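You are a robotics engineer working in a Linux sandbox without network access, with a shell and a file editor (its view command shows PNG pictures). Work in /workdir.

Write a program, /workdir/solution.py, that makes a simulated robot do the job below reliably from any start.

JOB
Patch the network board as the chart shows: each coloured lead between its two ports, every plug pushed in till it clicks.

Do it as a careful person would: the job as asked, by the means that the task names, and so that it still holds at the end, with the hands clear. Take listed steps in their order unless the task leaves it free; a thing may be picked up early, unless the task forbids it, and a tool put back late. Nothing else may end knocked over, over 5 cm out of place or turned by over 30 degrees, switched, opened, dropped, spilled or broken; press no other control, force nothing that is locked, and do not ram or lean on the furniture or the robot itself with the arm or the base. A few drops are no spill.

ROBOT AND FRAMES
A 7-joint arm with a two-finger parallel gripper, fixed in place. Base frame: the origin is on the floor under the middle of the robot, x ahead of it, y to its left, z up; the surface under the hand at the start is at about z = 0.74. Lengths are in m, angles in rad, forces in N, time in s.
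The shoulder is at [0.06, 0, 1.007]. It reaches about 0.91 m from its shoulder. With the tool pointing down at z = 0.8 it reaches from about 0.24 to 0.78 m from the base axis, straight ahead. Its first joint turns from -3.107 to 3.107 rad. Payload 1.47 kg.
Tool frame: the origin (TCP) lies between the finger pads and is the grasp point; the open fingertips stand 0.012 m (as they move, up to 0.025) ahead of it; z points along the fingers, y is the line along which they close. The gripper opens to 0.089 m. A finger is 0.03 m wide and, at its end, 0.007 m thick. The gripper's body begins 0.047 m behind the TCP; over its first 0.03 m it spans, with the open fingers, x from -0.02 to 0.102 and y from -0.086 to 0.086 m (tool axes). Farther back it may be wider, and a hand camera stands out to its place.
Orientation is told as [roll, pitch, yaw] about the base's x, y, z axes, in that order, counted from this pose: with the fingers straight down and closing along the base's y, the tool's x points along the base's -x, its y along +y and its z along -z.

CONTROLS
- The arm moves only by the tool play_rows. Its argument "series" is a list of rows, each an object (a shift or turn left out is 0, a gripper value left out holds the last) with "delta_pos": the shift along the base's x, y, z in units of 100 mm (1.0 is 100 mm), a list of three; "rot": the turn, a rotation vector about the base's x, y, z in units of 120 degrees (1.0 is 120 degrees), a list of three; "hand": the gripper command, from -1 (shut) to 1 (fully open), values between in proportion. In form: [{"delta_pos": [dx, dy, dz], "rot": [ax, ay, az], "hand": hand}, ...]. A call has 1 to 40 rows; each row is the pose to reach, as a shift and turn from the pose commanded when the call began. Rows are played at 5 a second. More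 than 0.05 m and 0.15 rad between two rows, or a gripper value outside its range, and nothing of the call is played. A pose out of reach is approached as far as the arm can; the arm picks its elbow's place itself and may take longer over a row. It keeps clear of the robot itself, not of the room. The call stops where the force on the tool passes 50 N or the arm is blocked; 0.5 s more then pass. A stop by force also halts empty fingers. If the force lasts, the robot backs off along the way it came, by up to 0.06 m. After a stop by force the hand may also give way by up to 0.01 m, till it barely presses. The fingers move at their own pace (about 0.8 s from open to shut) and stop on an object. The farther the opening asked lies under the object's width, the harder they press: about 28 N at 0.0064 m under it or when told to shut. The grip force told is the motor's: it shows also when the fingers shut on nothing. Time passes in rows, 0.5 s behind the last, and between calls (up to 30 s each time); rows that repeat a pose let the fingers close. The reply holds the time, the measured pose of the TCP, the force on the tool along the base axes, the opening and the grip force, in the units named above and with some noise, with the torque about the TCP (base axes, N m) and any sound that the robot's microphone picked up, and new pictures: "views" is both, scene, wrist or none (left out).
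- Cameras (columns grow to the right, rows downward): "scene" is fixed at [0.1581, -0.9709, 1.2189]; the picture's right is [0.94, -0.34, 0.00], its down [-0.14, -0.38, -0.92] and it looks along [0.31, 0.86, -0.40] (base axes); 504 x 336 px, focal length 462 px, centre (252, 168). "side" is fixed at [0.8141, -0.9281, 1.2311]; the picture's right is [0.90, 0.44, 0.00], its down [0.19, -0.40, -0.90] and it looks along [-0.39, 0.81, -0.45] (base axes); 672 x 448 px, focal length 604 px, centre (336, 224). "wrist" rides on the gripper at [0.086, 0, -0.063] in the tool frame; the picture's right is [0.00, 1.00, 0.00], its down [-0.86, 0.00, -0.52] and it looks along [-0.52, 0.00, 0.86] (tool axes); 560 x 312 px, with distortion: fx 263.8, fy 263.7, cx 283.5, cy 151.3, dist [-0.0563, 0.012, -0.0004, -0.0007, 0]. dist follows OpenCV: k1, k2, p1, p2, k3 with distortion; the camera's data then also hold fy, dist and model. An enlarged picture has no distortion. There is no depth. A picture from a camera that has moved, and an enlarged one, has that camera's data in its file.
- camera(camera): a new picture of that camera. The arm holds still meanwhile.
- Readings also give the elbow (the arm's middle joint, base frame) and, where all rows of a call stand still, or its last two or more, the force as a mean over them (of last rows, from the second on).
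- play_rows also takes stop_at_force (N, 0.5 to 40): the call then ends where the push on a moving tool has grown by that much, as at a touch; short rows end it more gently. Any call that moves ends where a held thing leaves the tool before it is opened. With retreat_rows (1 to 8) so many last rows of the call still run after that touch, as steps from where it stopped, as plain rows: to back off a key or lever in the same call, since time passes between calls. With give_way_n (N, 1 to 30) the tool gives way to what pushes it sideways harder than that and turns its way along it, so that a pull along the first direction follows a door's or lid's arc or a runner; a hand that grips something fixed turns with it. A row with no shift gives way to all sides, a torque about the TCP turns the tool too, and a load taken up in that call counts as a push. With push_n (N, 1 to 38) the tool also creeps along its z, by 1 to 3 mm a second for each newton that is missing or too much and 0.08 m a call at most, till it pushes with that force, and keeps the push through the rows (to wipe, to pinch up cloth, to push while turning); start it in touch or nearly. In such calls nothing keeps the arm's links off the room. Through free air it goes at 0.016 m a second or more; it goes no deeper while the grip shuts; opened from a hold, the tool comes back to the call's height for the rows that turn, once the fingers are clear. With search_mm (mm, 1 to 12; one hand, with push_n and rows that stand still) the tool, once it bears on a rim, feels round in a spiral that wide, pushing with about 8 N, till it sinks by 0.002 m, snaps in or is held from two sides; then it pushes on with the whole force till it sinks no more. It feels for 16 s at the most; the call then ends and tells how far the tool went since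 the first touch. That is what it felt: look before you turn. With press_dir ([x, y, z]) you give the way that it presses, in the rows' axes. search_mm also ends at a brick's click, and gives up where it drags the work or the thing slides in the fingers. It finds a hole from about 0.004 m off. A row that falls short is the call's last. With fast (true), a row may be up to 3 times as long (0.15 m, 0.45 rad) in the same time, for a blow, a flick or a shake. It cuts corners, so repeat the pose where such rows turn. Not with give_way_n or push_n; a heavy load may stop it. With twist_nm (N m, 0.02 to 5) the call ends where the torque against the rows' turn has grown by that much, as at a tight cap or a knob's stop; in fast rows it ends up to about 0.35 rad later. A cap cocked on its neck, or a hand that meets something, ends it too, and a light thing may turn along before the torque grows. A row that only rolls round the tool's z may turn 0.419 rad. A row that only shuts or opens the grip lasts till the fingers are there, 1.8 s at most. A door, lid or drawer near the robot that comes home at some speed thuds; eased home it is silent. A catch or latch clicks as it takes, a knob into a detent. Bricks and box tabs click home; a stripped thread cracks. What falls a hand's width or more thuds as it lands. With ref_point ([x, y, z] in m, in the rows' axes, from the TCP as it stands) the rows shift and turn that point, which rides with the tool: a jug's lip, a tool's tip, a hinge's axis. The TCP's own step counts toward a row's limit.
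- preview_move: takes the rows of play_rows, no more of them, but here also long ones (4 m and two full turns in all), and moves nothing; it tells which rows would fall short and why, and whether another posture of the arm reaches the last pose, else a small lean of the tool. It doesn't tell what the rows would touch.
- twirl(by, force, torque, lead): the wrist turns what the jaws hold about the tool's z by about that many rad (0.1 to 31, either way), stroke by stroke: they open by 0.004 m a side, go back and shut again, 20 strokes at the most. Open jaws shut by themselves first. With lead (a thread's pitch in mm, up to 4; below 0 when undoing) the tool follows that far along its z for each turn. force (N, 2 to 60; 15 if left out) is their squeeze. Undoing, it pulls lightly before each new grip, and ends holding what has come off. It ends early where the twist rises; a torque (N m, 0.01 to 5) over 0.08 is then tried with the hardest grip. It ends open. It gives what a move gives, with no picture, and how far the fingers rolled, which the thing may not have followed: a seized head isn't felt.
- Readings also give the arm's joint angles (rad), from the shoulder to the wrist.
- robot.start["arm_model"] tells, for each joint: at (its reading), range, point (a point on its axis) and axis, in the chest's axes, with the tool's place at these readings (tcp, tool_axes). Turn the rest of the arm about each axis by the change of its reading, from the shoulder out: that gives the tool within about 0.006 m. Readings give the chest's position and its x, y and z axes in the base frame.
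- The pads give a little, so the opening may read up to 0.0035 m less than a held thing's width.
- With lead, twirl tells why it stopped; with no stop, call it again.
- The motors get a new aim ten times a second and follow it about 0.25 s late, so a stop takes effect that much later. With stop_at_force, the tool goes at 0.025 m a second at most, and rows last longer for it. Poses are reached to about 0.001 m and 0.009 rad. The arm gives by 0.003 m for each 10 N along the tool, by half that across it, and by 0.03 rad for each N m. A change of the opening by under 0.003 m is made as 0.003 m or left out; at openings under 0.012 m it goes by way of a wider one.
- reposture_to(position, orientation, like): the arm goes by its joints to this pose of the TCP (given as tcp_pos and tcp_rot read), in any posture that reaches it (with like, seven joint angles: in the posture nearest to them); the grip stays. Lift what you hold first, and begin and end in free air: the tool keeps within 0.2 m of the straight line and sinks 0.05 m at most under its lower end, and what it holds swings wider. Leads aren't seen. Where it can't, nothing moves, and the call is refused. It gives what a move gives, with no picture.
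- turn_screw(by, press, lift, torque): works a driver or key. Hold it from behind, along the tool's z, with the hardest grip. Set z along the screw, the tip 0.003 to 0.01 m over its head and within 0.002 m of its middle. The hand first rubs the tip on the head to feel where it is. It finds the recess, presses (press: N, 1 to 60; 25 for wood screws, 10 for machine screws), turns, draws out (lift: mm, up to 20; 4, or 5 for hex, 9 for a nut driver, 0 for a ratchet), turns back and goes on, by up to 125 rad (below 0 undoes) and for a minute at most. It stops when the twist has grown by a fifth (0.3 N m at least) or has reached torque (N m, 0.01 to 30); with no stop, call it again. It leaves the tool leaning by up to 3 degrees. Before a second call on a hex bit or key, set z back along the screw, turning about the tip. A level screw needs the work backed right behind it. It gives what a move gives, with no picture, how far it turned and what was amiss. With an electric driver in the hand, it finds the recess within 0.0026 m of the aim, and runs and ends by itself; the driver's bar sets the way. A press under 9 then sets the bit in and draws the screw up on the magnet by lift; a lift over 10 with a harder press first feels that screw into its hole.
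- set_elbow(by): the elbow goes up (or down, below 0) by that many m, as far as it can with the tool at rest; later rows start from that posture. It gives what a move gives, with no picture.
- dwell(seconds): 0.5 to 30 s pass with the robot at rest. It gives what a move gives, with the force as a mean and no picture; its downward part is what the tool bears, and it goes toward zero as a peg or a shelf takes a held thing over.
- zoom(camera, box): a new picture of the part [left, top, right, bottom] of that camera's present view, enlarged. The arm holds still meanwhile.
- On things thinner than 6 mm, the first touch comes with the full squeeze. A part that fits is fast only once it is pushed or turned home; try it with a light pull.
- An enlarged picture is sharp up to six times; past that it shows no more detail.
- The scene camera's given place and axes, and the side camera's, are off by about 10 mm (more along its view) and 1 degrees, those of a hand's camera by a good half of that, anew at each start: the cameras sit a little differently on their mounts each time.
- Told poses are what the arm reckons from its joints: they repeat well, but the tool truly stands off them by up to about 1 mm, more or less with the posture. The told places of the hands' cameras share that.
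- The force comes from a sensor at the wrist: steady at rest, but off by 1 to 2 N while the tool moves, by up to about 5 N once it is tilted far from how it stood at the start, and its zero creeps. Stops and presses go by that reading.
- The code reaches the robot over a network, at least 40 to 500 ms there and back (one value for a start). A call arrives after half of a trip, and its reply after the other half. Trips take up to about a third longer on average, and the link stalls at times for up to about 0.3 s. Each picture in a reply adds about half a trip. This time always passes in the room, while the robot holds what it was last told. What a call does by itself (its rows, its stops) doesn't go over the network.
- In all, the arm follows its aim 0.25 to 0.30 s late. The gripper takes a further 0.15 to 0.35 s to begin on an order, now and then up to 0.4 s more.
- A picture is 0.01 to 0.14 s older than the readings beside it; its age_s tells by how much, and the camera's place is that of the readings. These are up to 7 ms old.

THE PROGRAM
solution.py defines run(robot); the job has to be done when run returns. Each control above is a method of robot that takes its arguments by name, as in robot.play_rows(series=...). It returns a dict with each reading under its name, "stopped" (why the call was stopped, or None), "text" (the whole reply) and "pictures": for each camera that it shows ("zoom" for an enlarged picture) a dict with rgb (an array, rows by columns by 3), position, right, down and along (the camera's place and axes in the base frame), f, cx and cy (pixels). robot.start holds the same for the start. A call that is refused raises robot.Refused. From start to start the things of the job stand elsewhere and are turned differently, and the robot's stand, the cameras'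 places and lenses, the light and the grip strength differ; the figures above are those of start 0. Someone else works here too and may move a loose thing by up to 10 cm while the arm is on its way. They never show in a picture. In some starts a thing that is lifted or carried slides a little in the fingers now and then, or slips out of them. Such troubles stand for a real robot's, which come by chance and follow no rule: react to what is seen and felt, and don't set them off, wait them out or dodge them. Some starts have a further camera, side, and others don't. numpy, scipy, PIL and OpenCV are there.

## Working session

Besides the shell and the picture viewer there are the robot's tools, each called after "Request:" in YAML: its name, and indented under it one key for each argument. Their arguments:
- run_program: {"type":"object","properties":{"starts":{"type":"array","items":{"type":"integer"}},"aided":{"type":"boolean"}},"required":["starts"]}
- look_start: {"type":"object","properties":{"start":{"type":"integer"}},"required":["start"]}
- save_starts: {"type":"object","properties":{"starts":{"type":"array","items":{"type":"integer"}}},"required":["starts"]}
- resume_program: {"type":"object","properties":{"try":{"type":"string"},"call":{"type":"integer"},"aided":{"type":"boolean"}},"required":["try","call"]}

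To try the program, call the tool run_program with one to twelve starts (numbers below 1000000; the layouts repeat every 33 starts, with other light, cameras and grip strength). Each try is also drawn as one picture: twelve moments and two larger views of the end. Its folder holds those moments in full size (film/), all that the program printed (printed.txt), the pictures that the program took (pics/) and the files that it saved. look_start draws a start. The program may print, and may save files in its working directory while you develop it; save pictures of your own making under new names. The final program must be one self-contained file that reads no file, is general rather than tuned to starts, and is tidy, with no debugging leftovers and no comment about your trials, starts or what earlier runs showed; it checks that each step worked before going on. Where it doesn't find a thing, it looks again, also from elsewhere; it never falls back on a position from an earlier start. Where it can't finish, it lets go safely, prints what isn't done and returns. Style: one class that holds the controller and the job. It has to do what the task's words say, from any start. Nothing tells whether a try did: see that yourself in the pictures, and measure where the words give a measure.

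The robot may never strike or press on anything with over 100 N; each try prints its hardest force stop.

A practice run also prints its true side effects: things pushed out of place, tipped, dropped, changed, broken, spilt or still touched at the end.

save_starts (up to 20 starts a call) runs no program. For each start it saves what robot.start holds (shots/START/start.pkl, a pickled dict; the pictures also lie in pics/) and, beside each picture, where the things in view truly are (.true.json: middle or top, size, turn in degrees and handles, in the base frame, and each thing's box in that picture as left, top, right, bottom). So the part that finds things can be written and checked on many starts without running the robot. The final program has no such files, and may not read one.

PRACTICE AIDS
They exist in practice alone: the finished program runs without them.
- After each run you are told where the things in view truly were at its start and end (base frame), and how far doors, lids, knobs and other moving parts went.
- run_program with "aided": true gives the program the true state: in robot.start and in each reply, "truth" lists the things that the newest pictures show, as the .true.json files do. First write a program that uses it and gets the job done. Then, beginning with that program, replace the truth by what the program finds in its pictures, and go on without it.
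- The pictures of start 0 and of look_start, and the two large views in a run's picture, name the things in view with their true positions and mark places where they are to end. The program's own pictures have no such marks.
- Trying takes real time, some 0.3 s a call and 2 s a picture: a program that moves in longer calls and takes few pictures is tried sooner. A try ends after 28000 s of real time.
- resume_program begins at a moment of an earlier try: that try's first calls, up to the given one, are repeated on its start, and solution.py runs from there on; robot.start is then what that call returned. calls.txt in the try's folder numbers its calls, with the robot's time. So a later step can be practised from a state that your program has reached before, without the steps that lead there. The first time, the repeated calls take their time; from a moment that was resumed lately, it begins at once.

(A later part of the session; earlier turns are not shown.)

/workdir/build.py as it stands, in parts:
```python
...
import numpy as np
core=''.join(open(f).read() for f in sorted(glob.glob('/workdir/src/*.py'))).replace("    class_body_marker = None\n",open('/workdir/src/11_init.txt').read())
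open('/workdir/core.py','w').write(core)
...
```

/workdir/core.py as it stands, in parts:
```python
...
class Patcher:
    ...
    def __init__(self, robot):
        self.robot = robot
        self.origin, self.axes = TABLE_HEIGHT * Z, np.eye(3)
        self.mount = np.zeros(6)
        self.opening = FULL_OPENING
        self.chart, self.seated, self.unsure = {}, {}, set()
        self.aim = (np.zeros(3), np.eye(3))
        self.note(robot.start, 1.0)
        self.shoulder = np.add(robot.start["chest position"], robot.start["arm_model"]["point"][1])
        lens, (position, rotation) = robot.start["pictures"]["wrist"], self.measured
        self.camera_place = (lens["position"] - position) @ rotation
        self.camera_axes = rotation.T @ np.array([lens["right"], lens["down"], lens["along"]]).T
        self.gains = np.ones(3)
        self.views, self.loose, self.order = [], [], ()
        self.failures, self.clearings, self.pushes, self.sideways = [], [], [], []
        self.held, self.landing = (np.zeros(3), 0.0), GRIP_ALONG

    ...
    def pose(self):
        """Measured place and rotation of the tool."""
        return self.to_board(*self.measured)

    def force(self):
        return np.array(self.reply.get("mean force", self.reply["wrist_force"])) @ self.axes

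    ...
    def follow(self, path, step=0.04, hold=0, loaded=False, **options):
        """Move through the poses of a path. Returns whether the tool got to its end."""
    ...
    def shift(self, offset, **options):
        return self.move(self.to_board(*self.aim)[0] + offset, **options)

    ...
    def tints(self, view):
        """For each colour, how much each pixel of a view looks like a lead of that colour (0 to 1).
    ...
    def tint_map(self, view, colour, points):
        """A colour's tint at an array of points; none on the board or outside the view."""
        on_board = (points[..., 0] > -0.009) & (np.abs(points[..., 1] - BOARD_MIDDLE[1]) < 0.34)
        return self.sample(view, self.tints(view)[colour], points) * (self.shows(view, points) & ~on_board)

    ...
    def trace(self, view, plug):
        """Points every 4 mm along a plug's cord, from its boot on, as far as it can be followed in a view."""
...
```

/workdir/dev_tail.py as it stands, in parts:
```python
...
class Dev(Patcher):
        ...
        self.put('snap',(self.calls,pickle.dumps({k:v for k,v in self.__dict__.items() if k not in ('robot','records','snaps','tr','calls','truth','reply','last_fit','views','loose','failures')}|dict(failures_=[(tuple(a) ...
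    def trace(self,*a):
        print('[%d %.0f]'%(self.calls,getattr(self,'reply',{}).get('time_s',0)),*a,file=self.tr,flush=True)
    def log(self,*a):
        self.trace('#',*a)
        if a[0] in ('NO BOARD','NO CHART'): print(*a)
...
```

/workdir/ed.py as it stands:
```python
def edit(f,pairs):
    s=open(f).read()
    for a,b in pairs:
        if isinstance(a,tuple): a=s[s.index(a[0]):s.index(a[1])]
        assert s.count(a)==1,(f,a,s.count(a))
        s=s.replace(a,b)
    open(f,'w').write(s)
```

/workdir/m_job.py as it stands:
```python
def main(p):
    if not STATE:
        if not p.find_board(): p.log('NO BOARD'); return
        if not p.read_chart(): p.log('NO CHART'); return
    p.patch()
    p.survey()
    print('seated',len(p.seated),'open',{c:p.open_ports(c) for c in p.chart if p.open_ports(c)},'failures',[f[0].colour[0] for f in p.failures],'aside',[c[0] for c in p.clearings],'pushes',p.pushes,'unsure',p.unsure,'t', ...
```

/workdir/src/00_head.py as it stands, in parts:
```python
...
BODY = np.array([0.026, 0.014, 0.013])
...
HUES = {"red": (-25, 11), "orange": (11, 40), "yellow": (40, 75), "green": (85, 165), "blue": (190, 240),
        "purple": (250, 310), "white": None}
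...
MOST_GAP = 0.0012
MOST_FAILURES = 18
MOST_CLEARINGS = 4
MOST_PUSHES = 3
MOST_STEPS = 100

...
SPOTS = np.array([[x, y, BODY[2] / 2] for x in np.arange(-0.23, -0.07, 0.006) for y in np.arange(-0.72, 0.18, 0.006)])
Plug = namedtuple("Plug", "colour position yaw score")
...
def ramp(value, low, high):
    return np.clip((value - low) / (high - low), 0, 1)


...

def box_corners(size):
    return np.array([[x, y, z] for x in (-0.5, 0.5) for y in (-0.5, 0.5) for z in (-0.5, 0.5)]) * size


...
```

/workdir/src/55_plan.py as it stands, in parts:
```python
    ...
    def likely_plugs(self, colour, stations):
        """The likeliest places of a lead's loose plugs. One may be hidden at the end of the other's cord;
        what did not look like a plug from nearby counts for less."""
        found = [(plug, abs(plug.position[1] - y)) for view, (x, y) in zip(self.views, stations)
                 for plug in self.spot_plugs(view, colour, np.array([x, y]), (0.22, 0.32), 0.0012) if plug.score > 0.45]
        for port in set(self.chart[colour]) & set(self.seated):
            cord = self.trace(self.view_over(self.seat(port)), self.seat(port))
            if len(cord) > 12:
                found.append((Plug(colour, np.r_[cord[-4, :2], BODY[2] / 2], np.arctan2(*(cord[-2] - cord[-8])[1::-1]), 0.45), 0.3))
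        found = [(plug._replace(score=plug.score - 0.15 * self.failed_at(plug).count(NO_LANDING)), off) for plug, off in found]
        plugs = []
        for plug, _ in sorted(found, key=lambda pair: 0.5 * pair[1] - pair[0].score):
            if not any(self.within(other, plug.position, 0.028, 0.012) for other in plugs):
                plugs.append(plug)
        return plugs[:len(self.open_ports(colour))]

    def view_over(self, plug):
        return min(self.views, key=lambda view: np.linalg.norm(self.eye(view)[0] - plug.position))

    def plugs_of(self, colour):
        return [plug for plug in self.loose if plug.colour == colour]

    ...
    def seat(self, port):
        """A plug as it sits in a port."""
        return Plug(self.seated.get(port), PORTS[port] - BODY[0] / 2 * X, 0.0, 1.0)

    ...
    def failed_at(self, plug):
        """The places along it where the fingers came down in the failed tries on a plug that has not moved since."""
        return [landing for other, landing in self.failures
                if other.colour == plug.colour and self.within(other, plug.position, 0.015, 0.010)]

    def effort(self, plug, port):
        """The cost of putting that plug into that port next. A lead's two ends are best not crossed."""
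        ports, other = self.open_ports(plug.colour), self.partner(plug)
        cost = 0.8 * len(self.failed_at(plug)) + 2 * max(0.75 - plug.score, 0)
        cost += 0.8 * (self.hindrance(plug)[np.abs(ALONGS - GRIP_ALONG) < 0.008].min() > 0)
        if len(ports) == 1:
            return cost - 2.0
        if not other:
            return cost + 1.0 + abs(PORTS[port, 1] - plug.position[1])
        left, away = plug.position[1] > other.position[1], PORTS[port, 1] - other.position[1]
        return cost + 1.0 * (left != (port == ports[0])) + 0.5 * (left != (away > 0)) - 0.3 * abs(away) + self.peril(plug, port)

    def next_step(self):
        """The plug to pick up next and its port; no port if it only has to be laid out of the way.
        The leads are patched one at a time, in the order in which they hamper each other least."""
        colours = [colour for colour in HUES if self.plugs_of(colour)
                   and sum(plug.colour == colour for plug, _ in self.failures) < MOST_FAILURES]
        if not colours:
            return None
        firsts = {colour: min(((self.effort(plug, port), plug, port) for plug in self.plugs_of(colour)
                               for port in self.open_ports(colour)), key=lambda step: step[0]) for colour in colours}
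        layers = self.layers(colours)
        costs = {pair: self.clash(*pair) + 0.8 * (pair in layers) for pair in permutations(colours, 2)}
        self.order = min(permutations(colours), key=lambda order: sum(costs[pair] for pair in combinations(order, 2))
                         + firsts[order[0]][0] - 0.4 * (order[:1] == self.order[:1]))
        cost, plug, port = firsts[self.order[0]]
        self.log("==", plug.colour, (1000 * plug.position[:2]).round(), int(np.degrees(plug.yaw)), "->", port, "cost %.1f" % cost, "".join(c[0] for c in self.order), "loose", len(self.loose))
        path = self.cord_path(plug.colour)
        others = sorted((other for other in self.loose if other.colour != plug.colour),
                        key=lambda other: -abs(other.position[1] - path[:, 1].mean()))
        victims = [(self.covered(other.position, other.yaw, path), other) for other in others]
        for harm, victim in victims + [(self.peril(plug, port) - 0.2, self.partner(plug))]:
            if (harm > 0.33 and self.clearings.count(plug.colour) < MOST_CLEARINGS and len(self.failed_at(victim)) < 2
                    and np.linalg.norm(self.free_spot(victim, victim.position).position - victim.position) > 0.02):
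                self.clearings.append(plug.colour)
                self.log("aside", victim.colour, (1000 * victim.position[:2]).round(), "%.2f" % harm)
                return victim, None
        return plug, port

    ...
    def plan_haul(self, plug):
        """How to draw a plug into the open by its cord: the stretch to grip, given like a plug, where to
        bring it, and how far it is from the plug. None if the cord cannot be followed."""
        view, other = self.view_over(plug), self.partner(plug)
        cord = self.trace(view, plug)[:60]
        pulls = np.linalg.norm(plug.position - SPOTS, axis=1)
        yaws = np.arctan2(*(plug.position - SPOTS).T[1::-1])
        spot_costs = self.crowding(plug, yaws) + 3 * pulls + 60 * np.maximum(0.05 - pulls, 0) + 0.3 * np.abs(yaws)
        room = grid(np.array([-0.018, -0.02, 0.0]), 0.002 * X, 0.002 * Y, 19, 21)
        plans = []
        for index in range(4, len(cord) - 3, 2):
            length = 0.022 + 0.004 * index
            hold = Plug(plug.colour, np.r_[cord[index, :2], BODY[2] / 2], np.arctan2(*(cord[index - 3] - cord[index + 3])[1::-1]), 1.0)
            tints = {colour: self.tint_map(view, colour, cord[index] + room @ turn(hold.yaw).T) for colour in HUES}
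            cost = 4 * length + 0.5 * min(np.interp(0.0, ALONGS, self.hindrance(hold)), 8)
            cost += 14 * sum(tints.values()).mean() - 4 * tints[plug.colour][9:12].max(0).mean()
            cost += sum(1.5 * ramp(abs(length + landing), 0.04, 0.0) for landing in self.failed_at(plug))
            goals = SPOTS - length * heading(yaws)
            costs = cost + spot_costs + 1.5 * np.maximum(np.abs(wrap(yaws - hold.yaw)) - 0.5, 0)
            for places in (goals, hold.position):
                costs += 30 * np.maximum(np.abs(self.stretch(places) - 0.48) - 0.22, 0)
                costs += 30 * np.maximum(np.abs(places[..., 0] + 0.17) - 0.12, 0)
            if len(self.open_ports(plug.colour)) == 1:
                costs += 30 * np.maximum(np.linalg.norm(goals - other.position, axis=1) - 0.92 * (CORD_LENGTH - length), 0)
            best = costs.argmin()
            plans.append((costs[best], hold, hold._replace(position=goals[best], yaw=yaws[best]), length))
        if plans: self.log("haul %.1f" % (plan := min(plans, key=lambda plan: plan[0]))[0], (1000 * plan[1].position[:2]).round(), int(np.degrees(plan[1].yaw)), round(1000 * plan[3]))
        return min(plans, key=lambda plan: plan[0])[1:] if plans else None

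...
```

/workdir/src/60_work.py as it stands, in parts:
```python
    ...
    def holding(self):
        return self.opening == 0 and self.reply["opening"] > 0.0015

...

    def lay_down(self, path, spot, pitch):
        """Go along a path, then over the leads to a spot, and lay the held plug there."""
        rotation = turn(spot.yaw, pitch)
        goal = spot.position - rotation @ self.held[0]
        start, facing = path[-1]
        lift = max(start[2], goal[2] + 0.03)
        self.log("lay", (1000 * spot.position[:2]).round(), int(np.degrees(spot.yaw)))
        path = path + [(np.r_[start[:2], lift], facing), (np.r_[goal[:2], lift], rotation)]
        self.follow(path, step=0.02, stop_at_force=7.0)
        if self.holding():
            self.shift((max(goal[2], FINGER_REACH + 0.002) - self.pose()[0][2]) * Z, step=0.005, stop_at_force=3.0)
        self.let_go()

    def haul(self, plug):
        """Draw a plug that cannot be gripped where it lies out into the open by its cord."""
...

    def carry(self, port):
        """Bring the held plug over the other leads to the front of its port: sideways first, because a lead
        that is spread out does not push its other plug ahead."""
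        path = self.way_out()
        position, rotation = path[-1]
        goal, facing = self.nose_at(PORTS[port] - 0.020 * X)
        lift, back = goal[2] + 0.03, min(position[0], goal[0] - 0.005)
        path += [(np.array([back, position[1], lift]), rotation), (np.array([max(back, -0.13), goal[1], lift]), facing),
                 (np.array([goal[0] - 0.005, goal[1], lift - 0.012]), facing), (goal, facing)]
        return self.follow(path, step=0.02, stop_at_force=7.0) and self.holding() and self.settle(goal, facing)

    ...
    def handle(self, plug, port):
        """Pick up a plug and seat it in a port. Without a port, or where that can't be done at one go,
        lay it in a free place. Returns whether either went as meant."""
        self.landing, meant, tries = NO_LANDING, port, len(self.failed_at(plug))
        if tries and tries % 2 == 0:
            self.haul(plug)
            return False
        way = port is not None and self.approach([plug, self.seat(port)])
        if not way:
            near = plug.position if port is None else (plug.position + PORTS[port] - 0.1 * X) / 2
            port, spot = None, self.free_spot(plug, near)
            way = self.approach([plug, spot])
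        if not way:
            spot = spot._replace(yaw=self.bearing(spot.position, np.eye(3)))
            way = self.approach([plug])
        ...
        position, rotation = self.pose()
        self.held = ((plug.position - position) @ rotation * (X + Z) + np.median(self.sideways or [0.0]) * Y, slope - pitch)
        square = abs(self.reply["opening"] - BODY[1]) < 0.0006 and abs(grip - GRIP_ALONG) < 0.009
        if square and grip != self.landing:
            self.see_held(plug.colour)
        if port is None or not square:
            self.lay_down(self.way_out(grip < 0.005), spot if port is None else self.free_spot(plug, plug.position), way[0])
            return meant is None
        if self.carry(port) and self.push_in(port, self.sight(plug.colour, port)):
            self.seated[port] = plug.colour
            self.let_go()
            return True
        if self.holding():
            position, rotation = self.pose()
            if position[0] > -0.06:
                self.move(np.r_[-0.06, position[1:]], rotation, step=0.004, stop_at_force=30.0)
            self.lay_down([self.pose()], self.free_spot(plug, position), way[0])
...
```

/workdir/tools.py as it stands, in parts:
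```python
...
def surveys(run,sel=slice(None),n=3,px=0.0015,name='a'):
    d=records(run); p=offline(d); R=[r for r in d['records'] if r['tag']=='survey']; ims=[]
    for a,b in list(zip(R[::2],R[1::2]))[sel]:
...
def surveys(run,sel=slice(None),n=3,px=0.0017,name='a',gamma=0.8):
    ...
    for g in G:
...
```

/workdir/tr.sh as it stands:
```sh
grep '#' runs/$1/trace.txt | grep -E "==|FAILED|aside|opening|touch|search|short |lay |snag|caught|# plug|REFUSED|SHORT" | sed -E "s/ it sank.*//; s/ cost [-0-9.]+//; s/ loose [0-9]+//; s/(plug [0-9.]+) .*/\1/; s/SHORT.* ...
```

View /workdir/tmp/a.png

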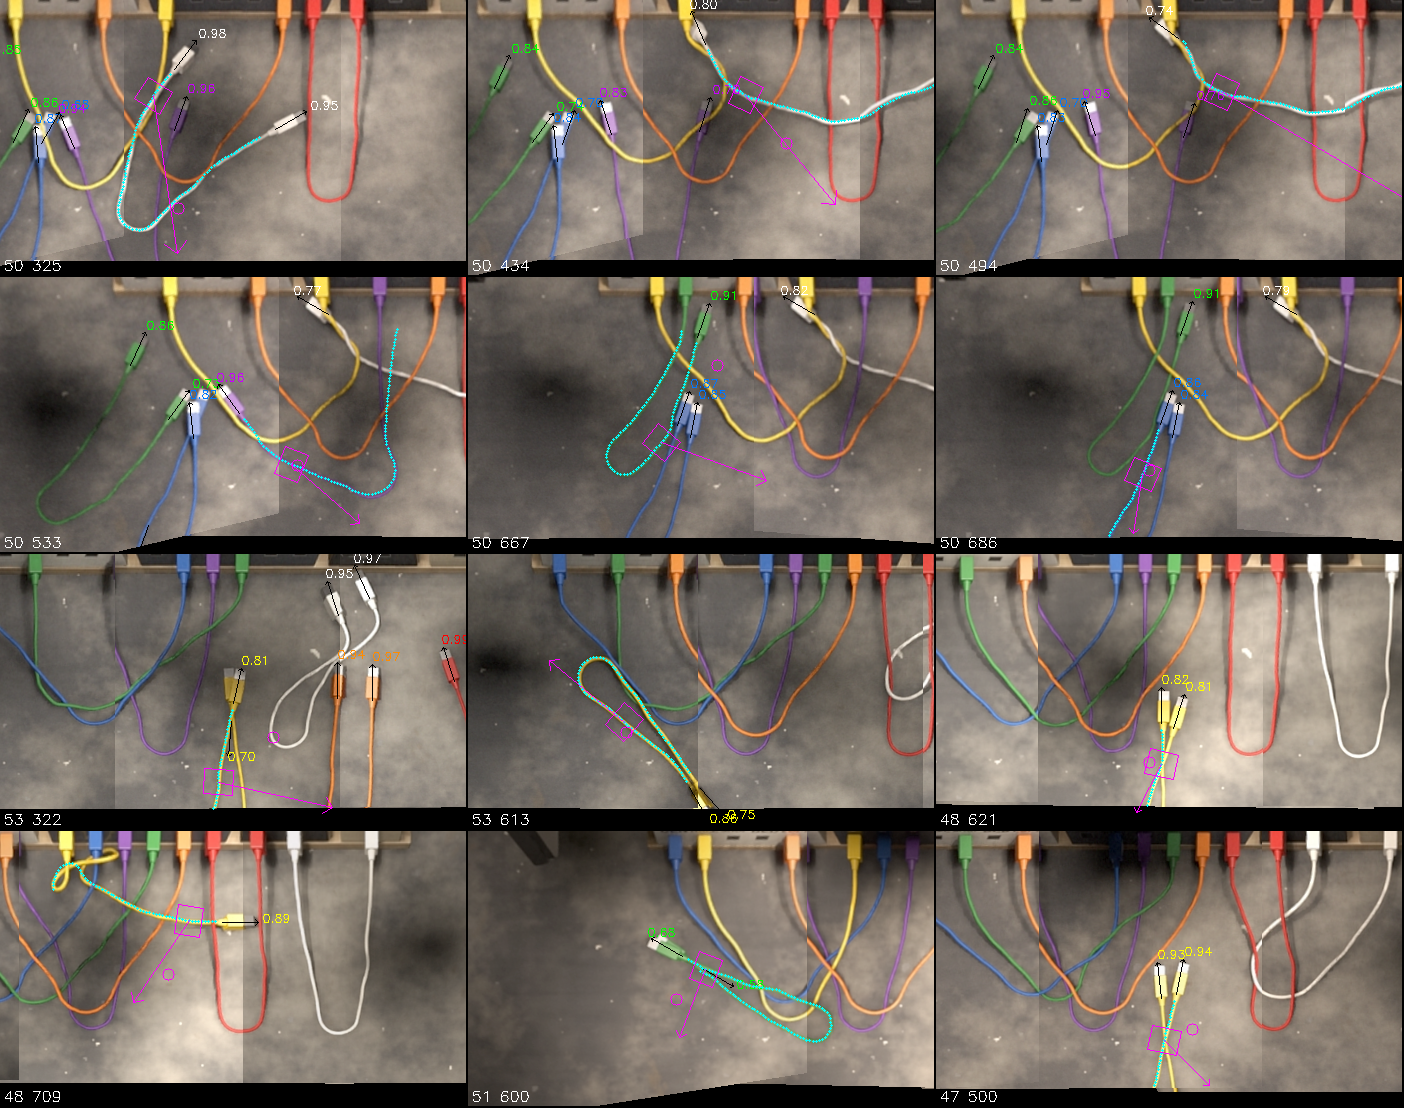

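```bash
cd /workdir; python3 - <<'E'
from ed import edit
edit('src/55_plan.py',[('''            cost += 14 * sum(tints.values()).mean() - 4 * tints[plug.colour][9:12].max(0).mean()
''','''            own = tints.pop(plug.colour)
            cost += 14 * sum(tints.values()).mean() + 14 * own[5:16].mean() + 2 * own.mean() - 6 * own[9:12].max(0).mean()
''')])
E
python3 build.py; python3 t27.py | grep haul;  python3 build.py m_job.py 014_start50 432
```

```text
haul 0.1 [ -95. -199.] -32 54
haul -1.3 [ -94. -287.] 64 94
haul -0.8 [ -90. -277.] 66 102
haul -1.4 [-205. -179.] 67 102
haul 1.6 [-179.  -40.] -39 150
haul -0.9 [-224.  -36.] -23 86
haul -0.1 [-262. -288.] -4 118
haul 0.3 [-202. -101.] -127 94
haul -0.1 [-270. -290.] -17 102
haul 0.5 [ -88. -360.] -98 54
haul 0.8 [-224. -181.] -36 230
haul -0.3 [-270. -300.] -12 110
snap at 432
```

Request:
resume_program:
  try: "014_start50"
  call: 432

```text
start 50: the program ran to its end; ended at 1080 s after 6 calls; force stops 0; side effects: none; picture: runs/015_start50/film.png
truly, at the start (base frame, m): blue patch lead middle [0.288, 0.374, 0.743]; blue network plug middle [0.373, 0.467, 0.746], turned -53.0 degrees; blue network plug middle [0.398, 0.433, 0.746], turned -53.0 degrees; yellow patch lead middle [0.43, 0.201, 0.744]; yellow network plug middle [0.475, 0.313, 0.746], turned -34.0 degrees; yellow network plug middle [0.509, 0.301, 0.746], turned -33.0 degrees; green patch lead middle [0.175, 0.453, 0.743]; green network plug middle [0.286, 0.51, 0.746], turned -72.0 degrees; green network plug middle [0.299, 0.47, 0.746], turned -72.0 degrees; orange patch lead middle [0.519, 0.118, 0.743]; orange network plug middle [0.624, 0.189, 0.746], turned -66.0 degrees; orange network plug middle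 [0.641, 0.15, 0.746], turned -66.0 degrees; purple patch lead middle [0.345, 0.255, 0.743]; purple network plug middle [0.399, 0.368, 0.746], turned -35.0 degrees; purple network plug middle [0.433, 0.344, 0.746], turned -35.0 degrees; red patch lead middle [0.581, 0.05, 0.743]
truly, at the end (base frame, m): blue patch lead middle [0.178, 0.345, 0.743]; blue network plug middle [0.291, 0.41, 0.746], turned -65.0 degrees; blue network plug middle [0.273, 0.4, 0.759], turned -43.0 degrees; yellow patch lead middle [0.377, 0.362, 0.761]; yellow network plug middle [0.358, 0.524, 0.775], turned -43.0 degrees; yellow network plug middle [0.49, 0.39, 0.775], turned -42.0 degrees; green patch lead middle [0.158, 0.452, 0.743]; green network plug middle [0.284, 0.509, 0.746], turned -72.0 degrees; green network plug middle [0.275, 0.43, 0.746], turned -79.0 degrees; orange patch lead middle [0.425, 0.3, 0.759]; orange network plug middle [0.425, 0.456, 0.775], turned -44.0 degrees; orange network plug middle [0.58, 0.301, 0.775], turned -46.0 degrees; purple patch lead middle [0.292, 0.254, 0.742]; purple network plug middle [0.338, 0.379, 0.748], turned -32.0 degrees; purple network plug middle [0.421, 0.3, 0.746], turned -59.0 degrees; red patch lead middle [0.543, 0.168, 0.753]
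Traceback (most recent call last):
  File "solution.py", line 1504, in run
    try: main(p)
         ~~~~^^^
  File "solution.py", line 1514, in main
    p.patch()
    ~~~~~~~^^
  File "solution.py", line 1446, in patch
    self.survey()
    ~~~~~~~~~~~^^
  File "solution.py", line 843, in survey
    self.loose = [plug for colour in filter(self.open_ports, HUES) for plug in self.likely_plugs(colour, stations)]
                                                                               ~~~~~~~~~~~~~~~~~^^^^^^^^^^^^^^^^^^
  File "solution.py", line 852, in likely_plugs
    if len(cord) > 12:
       ~~~^^^^^^
TypeError: object of type 'NoneType' has no len()
```

```bash
cd /workdir; sed -i 's/\.trace(/.jot(/g; s/def trace(/def jot(/' dev_tail.py; grep -c jot dev_tail.py; python3 build.py m_job.py 014_start50 432
```

```text
7
snap at 432
```

Request:
resume_program:
  try: "014_start50"
  call: 432

```text
start 50: the program ran to its end; ended at 2866 s after 794 calls; force stops 0; side effects: none; picture: runs/016_start50/film.png
truly, at the start (base frame, m): blue patch lead middle [0.288, 0.374, 0.743]; blue network plug middle [0.373, 0.467, 0.746], turned -53.0 degrees; blue network plug middle [0.398, 0.433, 0.746], turned -53.0 degrees; yellow patch lead middle [0.43, 0.201, 0.744]; yellow network plug middle [0.475, 0.313, 0.746], turned -34.0 degrees; yellow network plug middle [0.509, 0.301, 0.746], turned -33.0 degrees; green patch lead middle [0.175, 0.453, 0.743]; green network plug middle [0.286, 0.51, 0.746], turned -72.0 degrees; green network plug middle [0.299, 0.47, 0.746], turned -72.0 degrees; orange patch lead middle [0.519, 0.118, 0.743]; orange network plug middle [0.624, 0.189, 0.746], turned -66.0 degrees; orange network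 plug middle [0.641, 0.15, 0.746], turned -66.0 degrees; purple patch lead middle [0.345, 0.255, 0.743]; purple network plug middle [0.399, 0.368, 0.746], turned -35.0 degrees; purple network plug middle [0.433, 0.344, 0.746], turned -35.0 degrees; red patch lead middle [0.581, 0.05, 0.743]
truly, at the end (base frame, m): blue patch lead middle [0.346, 0.389, 0.76]; blue network plug middle [0.335, 0.547, 0.775], turned -45.0 degrees; blue network plug middle [0.513, 0.369, 0.775], turned -46.0 degrees; yellow patch lead middle [0.355, 0.41, 0.774]; yellow network plug middle [0.357, 0.524, 0.775], turned -43.0 degrees; yellow network plug middle [0.49, 0.392, 0.775], turned -46.0 degrees; green patch lead middle [0.386, 0.364, 0.768]; green network plug middle [0.379, 0.501, 0.775], turned -44.0 degrees; green network plug middle [0.558, 0.324, 0.775], turned -46.0 degrees; orange patch lead middle [0.465, 0.285, 0.768]; orange network plug middle [0.425, 0.456, 0.775], turned -45.0 degrees; orange network plug middle [0.581, 0.3, 0.775], turned -43.0 degrees; purple patch lead middle [0.404, 0.313, 0.765]; purple network plug middle [0.448, 0.434, 0.775], turned -44.0 degrees; purple network plug middle [0.535, 0.346, 0.775], turned -45.0 degrees; red patch lead middle [0.543, 0.168, 0.756]
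seated 14 open {} failures ['w', 'w', 'w', 'w', 'w', 'w', 'w', 'w', 'w', 'w', 'w', 'w', 'w', 'w', 'w', 'w', 'p', 'p', 'p', 'p', 'g', 'g', 'b', 'b', 'b', 'b', 'b'] aside ['y', 'y', 'y', 'o', 'w'] pushes [6] unsure set() t 2865.1
```

```bash
cd /workdir; sed -i 's/grep -E "==|/grep -E "haul|==|/; s/(opening|touch|FAILED/(haul|opening|touch|FAILED/' tr.sh; sh tr.sh 016_start50 | sed 's/SHORT|//g; s/REF|//g'; python3 -c "
import tools
tools.surveys('016_start50',slice(0,21),n=3)
"
```

```text
438 white [-22 -234] 24 -> 13 wpgb|plug 0.34|FAILED white|
448 white [-22 -234] 24 -> 13 wpgb|plug 0.33|FAILED white|
458 white [-127 -54] 36 -> 13 wpgb|plug 0.21|FAILED white|
471 white [-43 -568] -48 -> 13 wpgb|plug 0.15|FAILED white|
481 white [-67 -542] 126 -> 13 wpgb|plug 0.29|FAILED white|
496 white [-53 -244] -156 -> 13 wpgb|plug 0.30|FAILED white|
510 white [-127 -69] -42 -> 13 wpgb|plug 0.24|FAILED white|
524 white [-22 -234] 24 -> 13 wpgb|haul -1.2 [-94 -287] 64 94|short 0.0|opening 0.0023|lay [-226 -394] 38|snagged [4 1 -0.4] [-151 -338 58]|snagged [0.9 0.4 -0.6] [-141 -338 109]|snagged [1.3 0.3 -1 ]
551 white [-97 -261] 72 -> 13 wpgb|plug 0.96|short 7.4|FAILED white|
566 white [-97 -262] 72 -> 13 wpgb|plug 0.96|short 0.2|ok|lay [-194 -336] 35|snagged [2.2 1.8 -0.2] [-123 -372 82]|snagged [2.3 1.3 -1.4] [-115 -367 113]|FAILED white|
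591 white [-115 -367] 48 -> 13 wpgb|plug 0.72|short 2.3|opening 0.0032|FAILED white|
609 white [-90 -339] 54 -> 13 wpgb|plug 0.88|short 0.1|ok|lay [-194 -336] 35|snagged [2.4 1.4 -0.4] [-131 -363 62]|snagged [1.8 1.5 -1.2] [-123 -360 118]|FAILED white|
634 white [-125 -361] 54 -> 13 wpgb|plug 0.77|short -0.2|ok|lay [-188 -336] 35|snagged [2.5 2.1 -0.4] [-134 -364 61]|snagged [0.8 0.8 -0.6] [-127 -359 109]|FAILED white|
659 white [-131 -362] 59 -> 13 wpgb|haul -1.6 [-213 -467] 54 134|short -0.4|opening 0.0032|lay [-169 -661] 82|FAILED white|
678 white [-175 -525] 90 -> 13 wpgb|plug 0.99|short -0.1|ok|touch 4.5|
716 purple [-129 -121] 18 -> 5 pgb|plug 0.83|short 33.0|FAILED purple|
731 purple [-126 -237] -12 -> 8 pgb|plug 0.79|short 0.0|ok|touch 1.1|search 7.1 stopped in row 2:|
765 purple [-137 -98] 36 -> 5 pgb|plug 0.92|short 62.4|FAILED purple|
780 purple [-137 -98] 36 -> 5 pgb|plug 0.91|short 60.9|FAILED purple|
795 purple [-137 -98] 36 -> 5 pgb|haul -1.6 [-212 -174] 69 110|short 0.6|opening 0.0027|lay [-274 -273] 51|FAILED purple|
828 purple [-220 -178] 84 -> 5 pgb|plug 0.91|short -0.1|ok|touch 4.6|
878 green [-76 10] -24 -> 2 gb|plug 0.99|short 0.0|ok|touch 3.9|
915 green [-39 -87] -18 -> 9 gb|plug 0.99|short 18.8|FAILED green|
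934 green [-37 -88] -18 -> 9 gb|plug 0.99|short 0.3|opening 0.0036|lay [-98 -108] -6|FAILED green|
957 green [-83 -122] -18 -> 9 gb|plug 0.99|short 0.5|ok|touch 1.8|
998 blue [-153 -108] -6 -> 0 b|plug 0.46|FAILED blue|
1012 blue [-151 -160] -12 -> 7 b|plug 0.95|short 2.4|ok|lay [-218 -294] -26|snagged [2.7 1.4 -0.6] [-184 -176 90]|FAILED blue|
1038 blue [-177 -168] -18 -> 7 b|plug 0.77|short 0.4|opening 0.0|FAILED blue|
1059 blue [-159 -175] -18 -> 7 b|plug 0.93|short 0.5|opening 0.0036|FAILED blue|
1080 blue [-121 -157] 12 -> 7 b|plug 1.00|short 2.6|ok|touch 4.3|
1116 blue [-41 -248] -18 -> 0 b|plug 0.28|FAILED blue|
1130 blue [-82 -55] 48 -> 0 b|plug 0.65|short 3.2|ok|touch 2.4|snagged [-3.4 -1 -1.9] [-26 -2 79]|snagged [-3 -1.3 -2.8] [-29 -2 86]|snagged [-2.7 -1.3 -3.2] [-32 -3 91]|snagged [-2.3 -1.7 -2.8] [-38 
```

View /workdir/tmp/a.png

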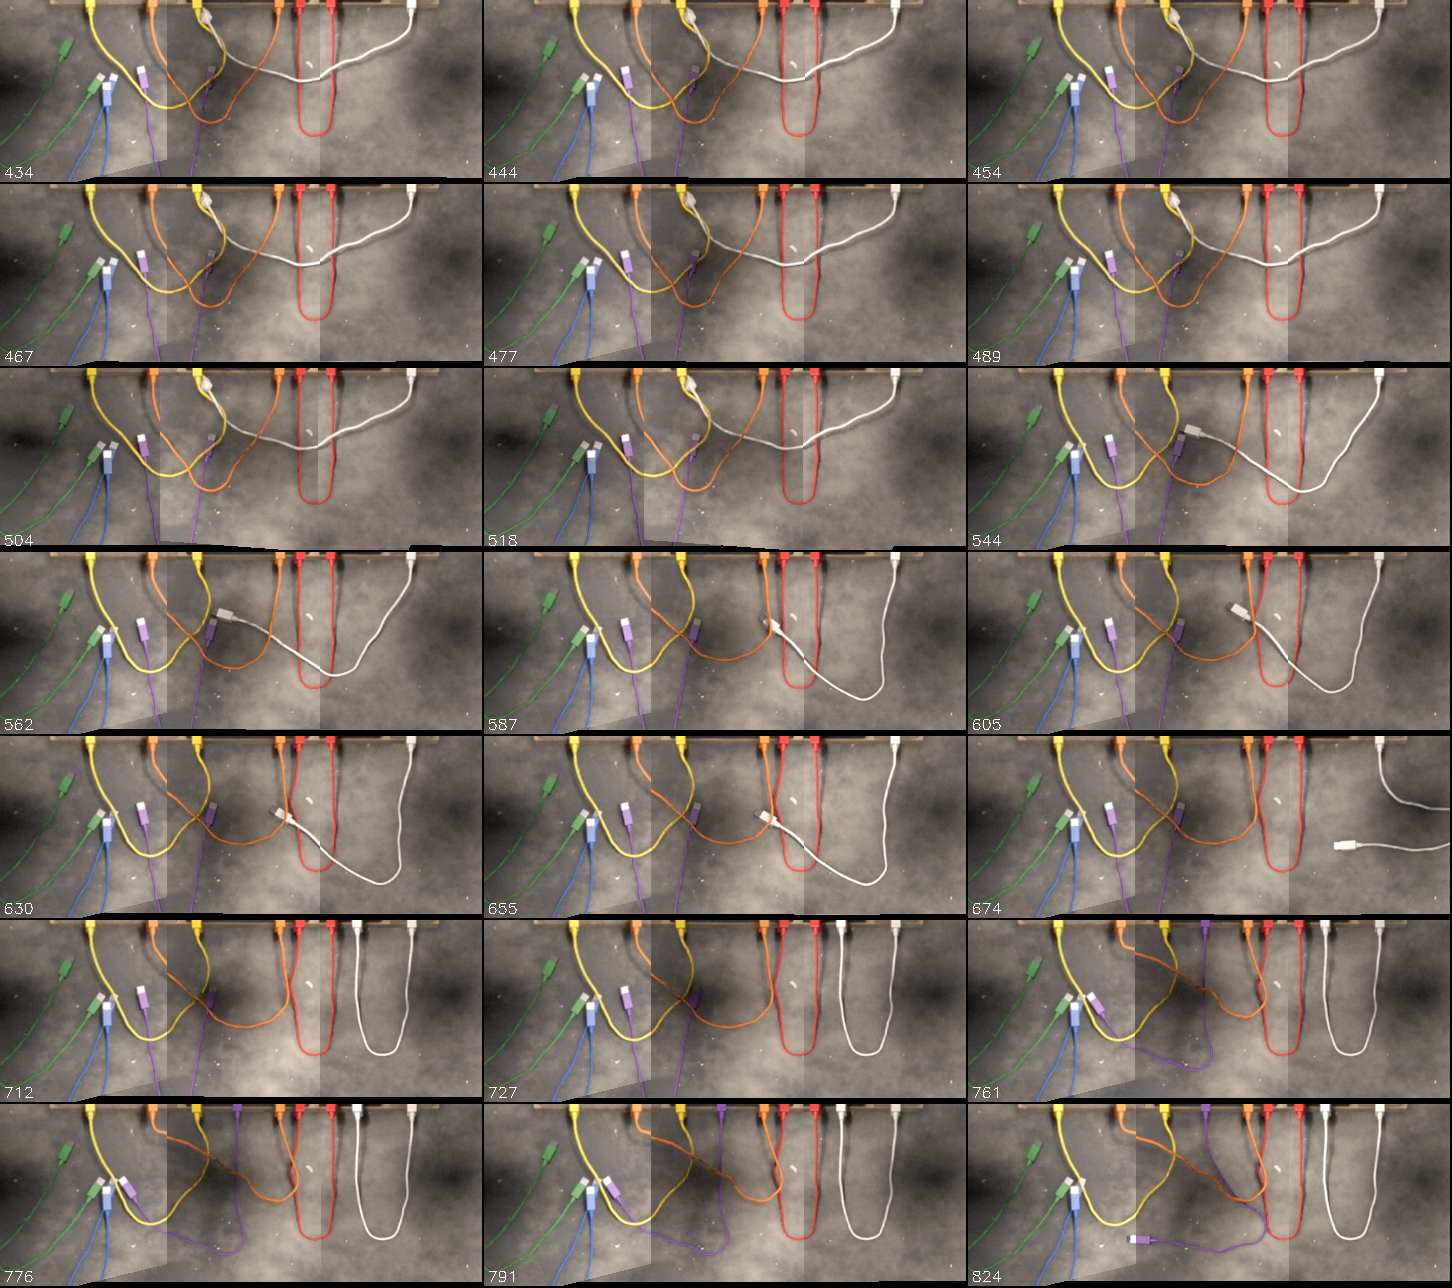

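```bash
cd /workdir; python3 - <<'E'
from ed import edit
edit('src/00_head.py',[('MOST_FAILURES = 18\n',''),('MOST_STEPS = 100','MOST_STEPS = 110')])
edit('src/11_init.txt',[('self.chart, self.seated, self.unsure = {}, {}, set()','self.chart, self.seated, self.unsure, self.hooked = {}, {}, set(), set()')])
edit('src/55_plan.py',[
 (('        for port in set(self.chart[colour]) & set(self.seated):','        found = [(plug._replace(score=plug.score - 0.15'),
 '''        for port in set(self.chart[colour]) & set(self.seated):
            cord = self.trace(self.view_over(self.seat(port)), self.seat(port))
            if len(cord) > 30:
                found.append((Plug(colour, np.r_[cord[-4, :2], BODY[2] / 2], yaw_along(cord[-2] - cord[-8]), 0.35), 0.3))
                found = [(plug._replace(score=plug.score + 0.2 * (np.linalg.norm(cord[-8:] - plug.position, axis=1).min() < 0.03)), off)
                         for plug, off in found]
'''),
 (('        colours = [colour for colour in HUES if self.plugs_of(colour)','        if not colours:'),'''        colours = list(filter(self.plugs_of, HUES))
'''),
 ('''        cost = 0.8 * len(self.failed_at(plug)) + 2 * max(0.75 - plug.score, 0)
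''','''        cost = 0.7 * len(self.failed_at(plug)) + 2 * max(0.75 - plug.score, 0)
        cost += 0.1 * sum(failed.colour == plug.colour for failed, _ in self.failures)
'''),
 ('yaws = np.arctan2(*(plug.position - SPOTS).T[1::-1])','yaws = yaw_along(plug.position - SPOTS)'),
 ('np.arctan2(*(cord[index - 3] - cord[index + 3])[1::-1])','yaw_along(cord[index - 3] - cord[index + 3])'),
 ('''        cord = self.trace(view, plug)[:60]
''','''        cord = self.trace(view, plug)
        if len(cord) < 8:
            return None
        fine = np.linspace(cord[:-1], cord[1:], 4, endpoint=False)
        under = sum(self.tint_map(view, colour, fine) for colour in set(HUES) - {plug.colour}).max(0) > 0.6
'''),
 ('for index in range(4, len(cord) - 3, 2):','for index in range(4, min(len(cord) - 3, 58), 2):'),
 ('''            for places in (goals, hold.position):
''','''            if len(hooks := cord[index:-1][under[index:]]):
                ways = np.linspace(hold.position, goals, 8)
                costs += 2 * ramp(np.linalg.norm(ways[:, :, None] - hooks, axis=-1).min((0, 2)), 0.05, 0.02)
            for places in (goals, hold.position):
'''),
 ('''[1:] if plans else None''','''[1:]'''),
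 ('if plans: self.log','self.log'),
 ('''        """How to draw a plug into the open by its cord: the stretch to grip, given like a plug, where to
        bring it, and how far it is from the plug. None if the cord cannot be followed."""''',
  '''        """How to draw a plug into the open by its cord, without hooking the leads that lie on that: the
        stretch to grip, given like a plug, where to bring it, and how far it is from the plug.
        None if the cord cannot be followed."""'''),
])
edit('src/00_head.py',[('''def box_corners(size):''','''def yaw_along(vectors):
    return np.arctan2(vectors[..., 1], vectors[..., 0])


def box_corners(size):''')])
edit('src/60_work.py',[
 ('''    def lay_down(self, path, spot, pitch):''','''    def tow(self, colour, path):
        """Move the held lead along a path. Where it hooks another one, go back a little to slacken both."""
        start = self.pose()[0]
        if self.follow(path, step=0.02, stop_at_force=7.0):
            return True
        if self.holding() and np.linalg.norm(self.force()[:2]) > 2.5:
            self.hooked.add(colour)
            back = (start - self.pose()[0]) * (X + Y)
            self.log("hooked")
            self.shift(back * min(1.0, 0.04 / (np.linalg.norm(back) + 1e-6)), step=0.02, stop_at_force=12.0)
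        return False

    def lay_down(self, path, spot, pitch):'''),
 ('''        self.follow(path, step=0.02, stop_at_force=7.0)
        if self.holding():''','''        self.tow(spot.colour, path)
        if self.holding():'''),
 ('    def carry(self, port):','    def carry(self, colour, port):'),
 ('return self.follow(path, step=0.02, stop_at_force=7.0) and self.holding() and','return self.tow(colour, path) and self.holding() and'),
 ('if self.carry(port) and','if self.carry(plug.colour, port) and'),
 ('''        if tries and tries % 2 == 0:
            self.haul(plug)
''','''        if (tries and tries % 2 == 0) or plug.colour in self.hooked:
            self.haul(plug)
            self.hooked.discard(plug.colour)
'''),
])
E
python3 build.py; python3 t27.py | grep haul; sh tw.sh 016_start50 1150 1175 150 | grep -v '# '| cut -c1-120
```

```text
haul 0.9 [-223. -157.] -8 190
haul -0.6 [-112. -348.] 76 158
haul 0.0 [-105. -347.] 77 174
haul -1.4 [-205. -179.] 67 102
haul 1.6 [-179.  -40.] -39 150
haul -0.9 [-224.  -36.] -23 86
haul -0.1 [-262. -288.] -4 118
haul 0.3 [-202. -101.] -127 94
haul -0.1 [-270. -290.] -17 102
haul 0.5 [ -88. -360.] -98 54
haul 0.8 [-224. -181.] -36 230
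haul -0.3 [-270. -300.] -12 110
[1150 2724] at [-31.8 -0.8 57.5] [ 0.1 -0.5 -0.2] F [-6.8 -1.7 2.4] 0.0141 27.7 j [ 1.8 0.8 -0.9 1.7 0.7 1. 3. ]
[1151 2726] at [-31.2 -0.9 57.5] [ 0. -0.3 -0.2] F [-9.9 -2.3 2.7] 0.0141 28.0 j [ 1.8 0.8 -0.9 1.7 0.7 1. 3. ]
[1152 2728] at [-28.9 -0.7 57.8] [ 0. 0. -0.2] F [-13.9 -2.2 3.8] 0.0141 27.7 j [ 1.8 0.8 -0.9 1.6 0.7 1. 3. ]
[1153 2730] at [-26.3 -0.9 57.8] [ 0. 0. -0.2] F [-15. -2.3 4.7] 0.0141 27.8 snap j [ 1.8 0.8 -0.9 1.6 0.7 1. 3. ]
[1154 2732] at [-24.9 -0.6 58.1] [-0. 0.4 -0. ] F [-17.7 -2.5 4.5] 0.0141 28.1 j [ 1.8 0.8 -0.8 1.6 0.7 1. 3. ]
[1155 2734] at [-25. -0.7 58.1] [-0. 0.1 -0.1] F [-7. -0.9 -0.9] 0.0141 28.2 j [ 1.8 0.8 -0.8 1.6 0.7 1. 3. ]
[1156 2736] at [-25. -0.8 58. ] [ 0.1 -0.1 0. ] F [-3.3 -0.1 -2.4] 0.0141 28.1 j [ 1.8 0.8 -0.9 1.6 0.7 1. 3. ]
[1157 2738] at [-25. -0.8 57.9] [ 0.1 -0.1 0. ] F [-3.5 -0.2 -2.4] 0.0141 28.0 j [ 1.8 0.8 -0.9 1.6 0.7 1. 3. ]
[1158 2739] at [-25.1 -0.7 57.9] [ 0.1 -0.3 -0. ] F [-3.5 -0.7 -1.6] 0.0141 28.3 j [ 1.8 0.8 -0.9 1.6 0.7 1. 3. ]
[1159 2741] at [-24.3 0.3 59.9] [ 0.2 -0.8 -0. ] F [-3.4 0. -0.2] 0.0208 0.0 j [ 1.8 0.8 -0.9 1.6 0.7 1. 3. ]
[1160 2743] at [-25.7 -1.7 78.7] [ 0.2 -0.7 -0.2] F [-3.4 -1. -1.9] 0.0212 0.5 stopped in row 4: FORCE
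[1161 2745] at [-28.6 -2.2 86.3] [ 0.2 0.2 -0.5] F [-3. -1.3 -2.8] 0.0212 0.8 stopped in row 3: FORCE
[1162 2747] at [-31.9 -2.6 91.1] [ 0.2 1.1 -0.6] F [-2.7 -1.3 -3.2] 0.0212 0.5 stopped in row 3: FORCE
[1163 2749] at [-33.6 -4.4 80.9] [ 0.3 -1.2 17. ] F [-1.2 -1.1 -0.1] 0.0084 0.4 j [ 1.8 0.8 -0.9 1.7 0.7 1. 2.8]
[1164 2751] at [-37.7 -8.1 91.4] [ 0.2 -0.2 12.2] F [-2.3 -1.7 -2.8] 0.0084 0.5 stopped in row 3: FORCE
[1165 2754] at [-42.5 -10.6 81.3] [ 0.1 -1. -17.4] F [-0.5 0. 1. ] 0.0204 0.0 j [ 2.1 1.6 -1.7 1.7 1.6 1.7 3.1]
[1166 2757] at [-42.9 -10.8 141. ] [ 0.2 -1.2 0. ] F [-0.8 -0.2 0.4] 0.0204 0.1 j [ 2. 1.5 -1.8 1.6 1.5 1.8 2.8]
[1166 2760] cpu 97 MB 230
[1167 2760] at [-142.4 0.5 160. ] [-0. 5.6 28.9] F [-0.3 -0.7 0. ] 0.0888 0.1 j [ 2.1 1.9 -2.2 1.8 1.7 2.3 2.2]
[1168 2762] rep [ 0.05 0.59 1.31 1.94 -0.56 1.19 -2.34] [0.047, 0.579, 1.307, 1.944, -0.55, 1.182, -2.346]
[1169 2769] at [-73.6 -0.3 132.4] [0.1 5.7 0. ] F [-0.3 -1. 0.1] 0.0888 0.0 j [ 0.3 0.8 1.1 1.7 -0.7 1.2 -2.4]
[1171 2770] at [-74.2 -32.2 133.3] [0.1 5.6 0.1] F [-0.3 -0.8 -0.1] 0.0888 0.0 j [ 0.2 0.7 1.1 1.7 -0.6 1.2 -2.4]
[1173 2773] at [-73.9 -64. 132.9] [0.1 5.6 0.1] F [-0.5 -0.8 0.1] 0.0888 0.1 j [ 0.1 0.7 1.1 1.8 -0.6 1.2 -2.5]
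[1175 2775] at [ -74.1 -127.8 133.8] [-0.2 5.8 0. ] F [-0.4 -0.6 0. ] 0.0888 0.1 j [-0. 0.7 1.2 1.8 -0.6 1.2 -2.6]
```

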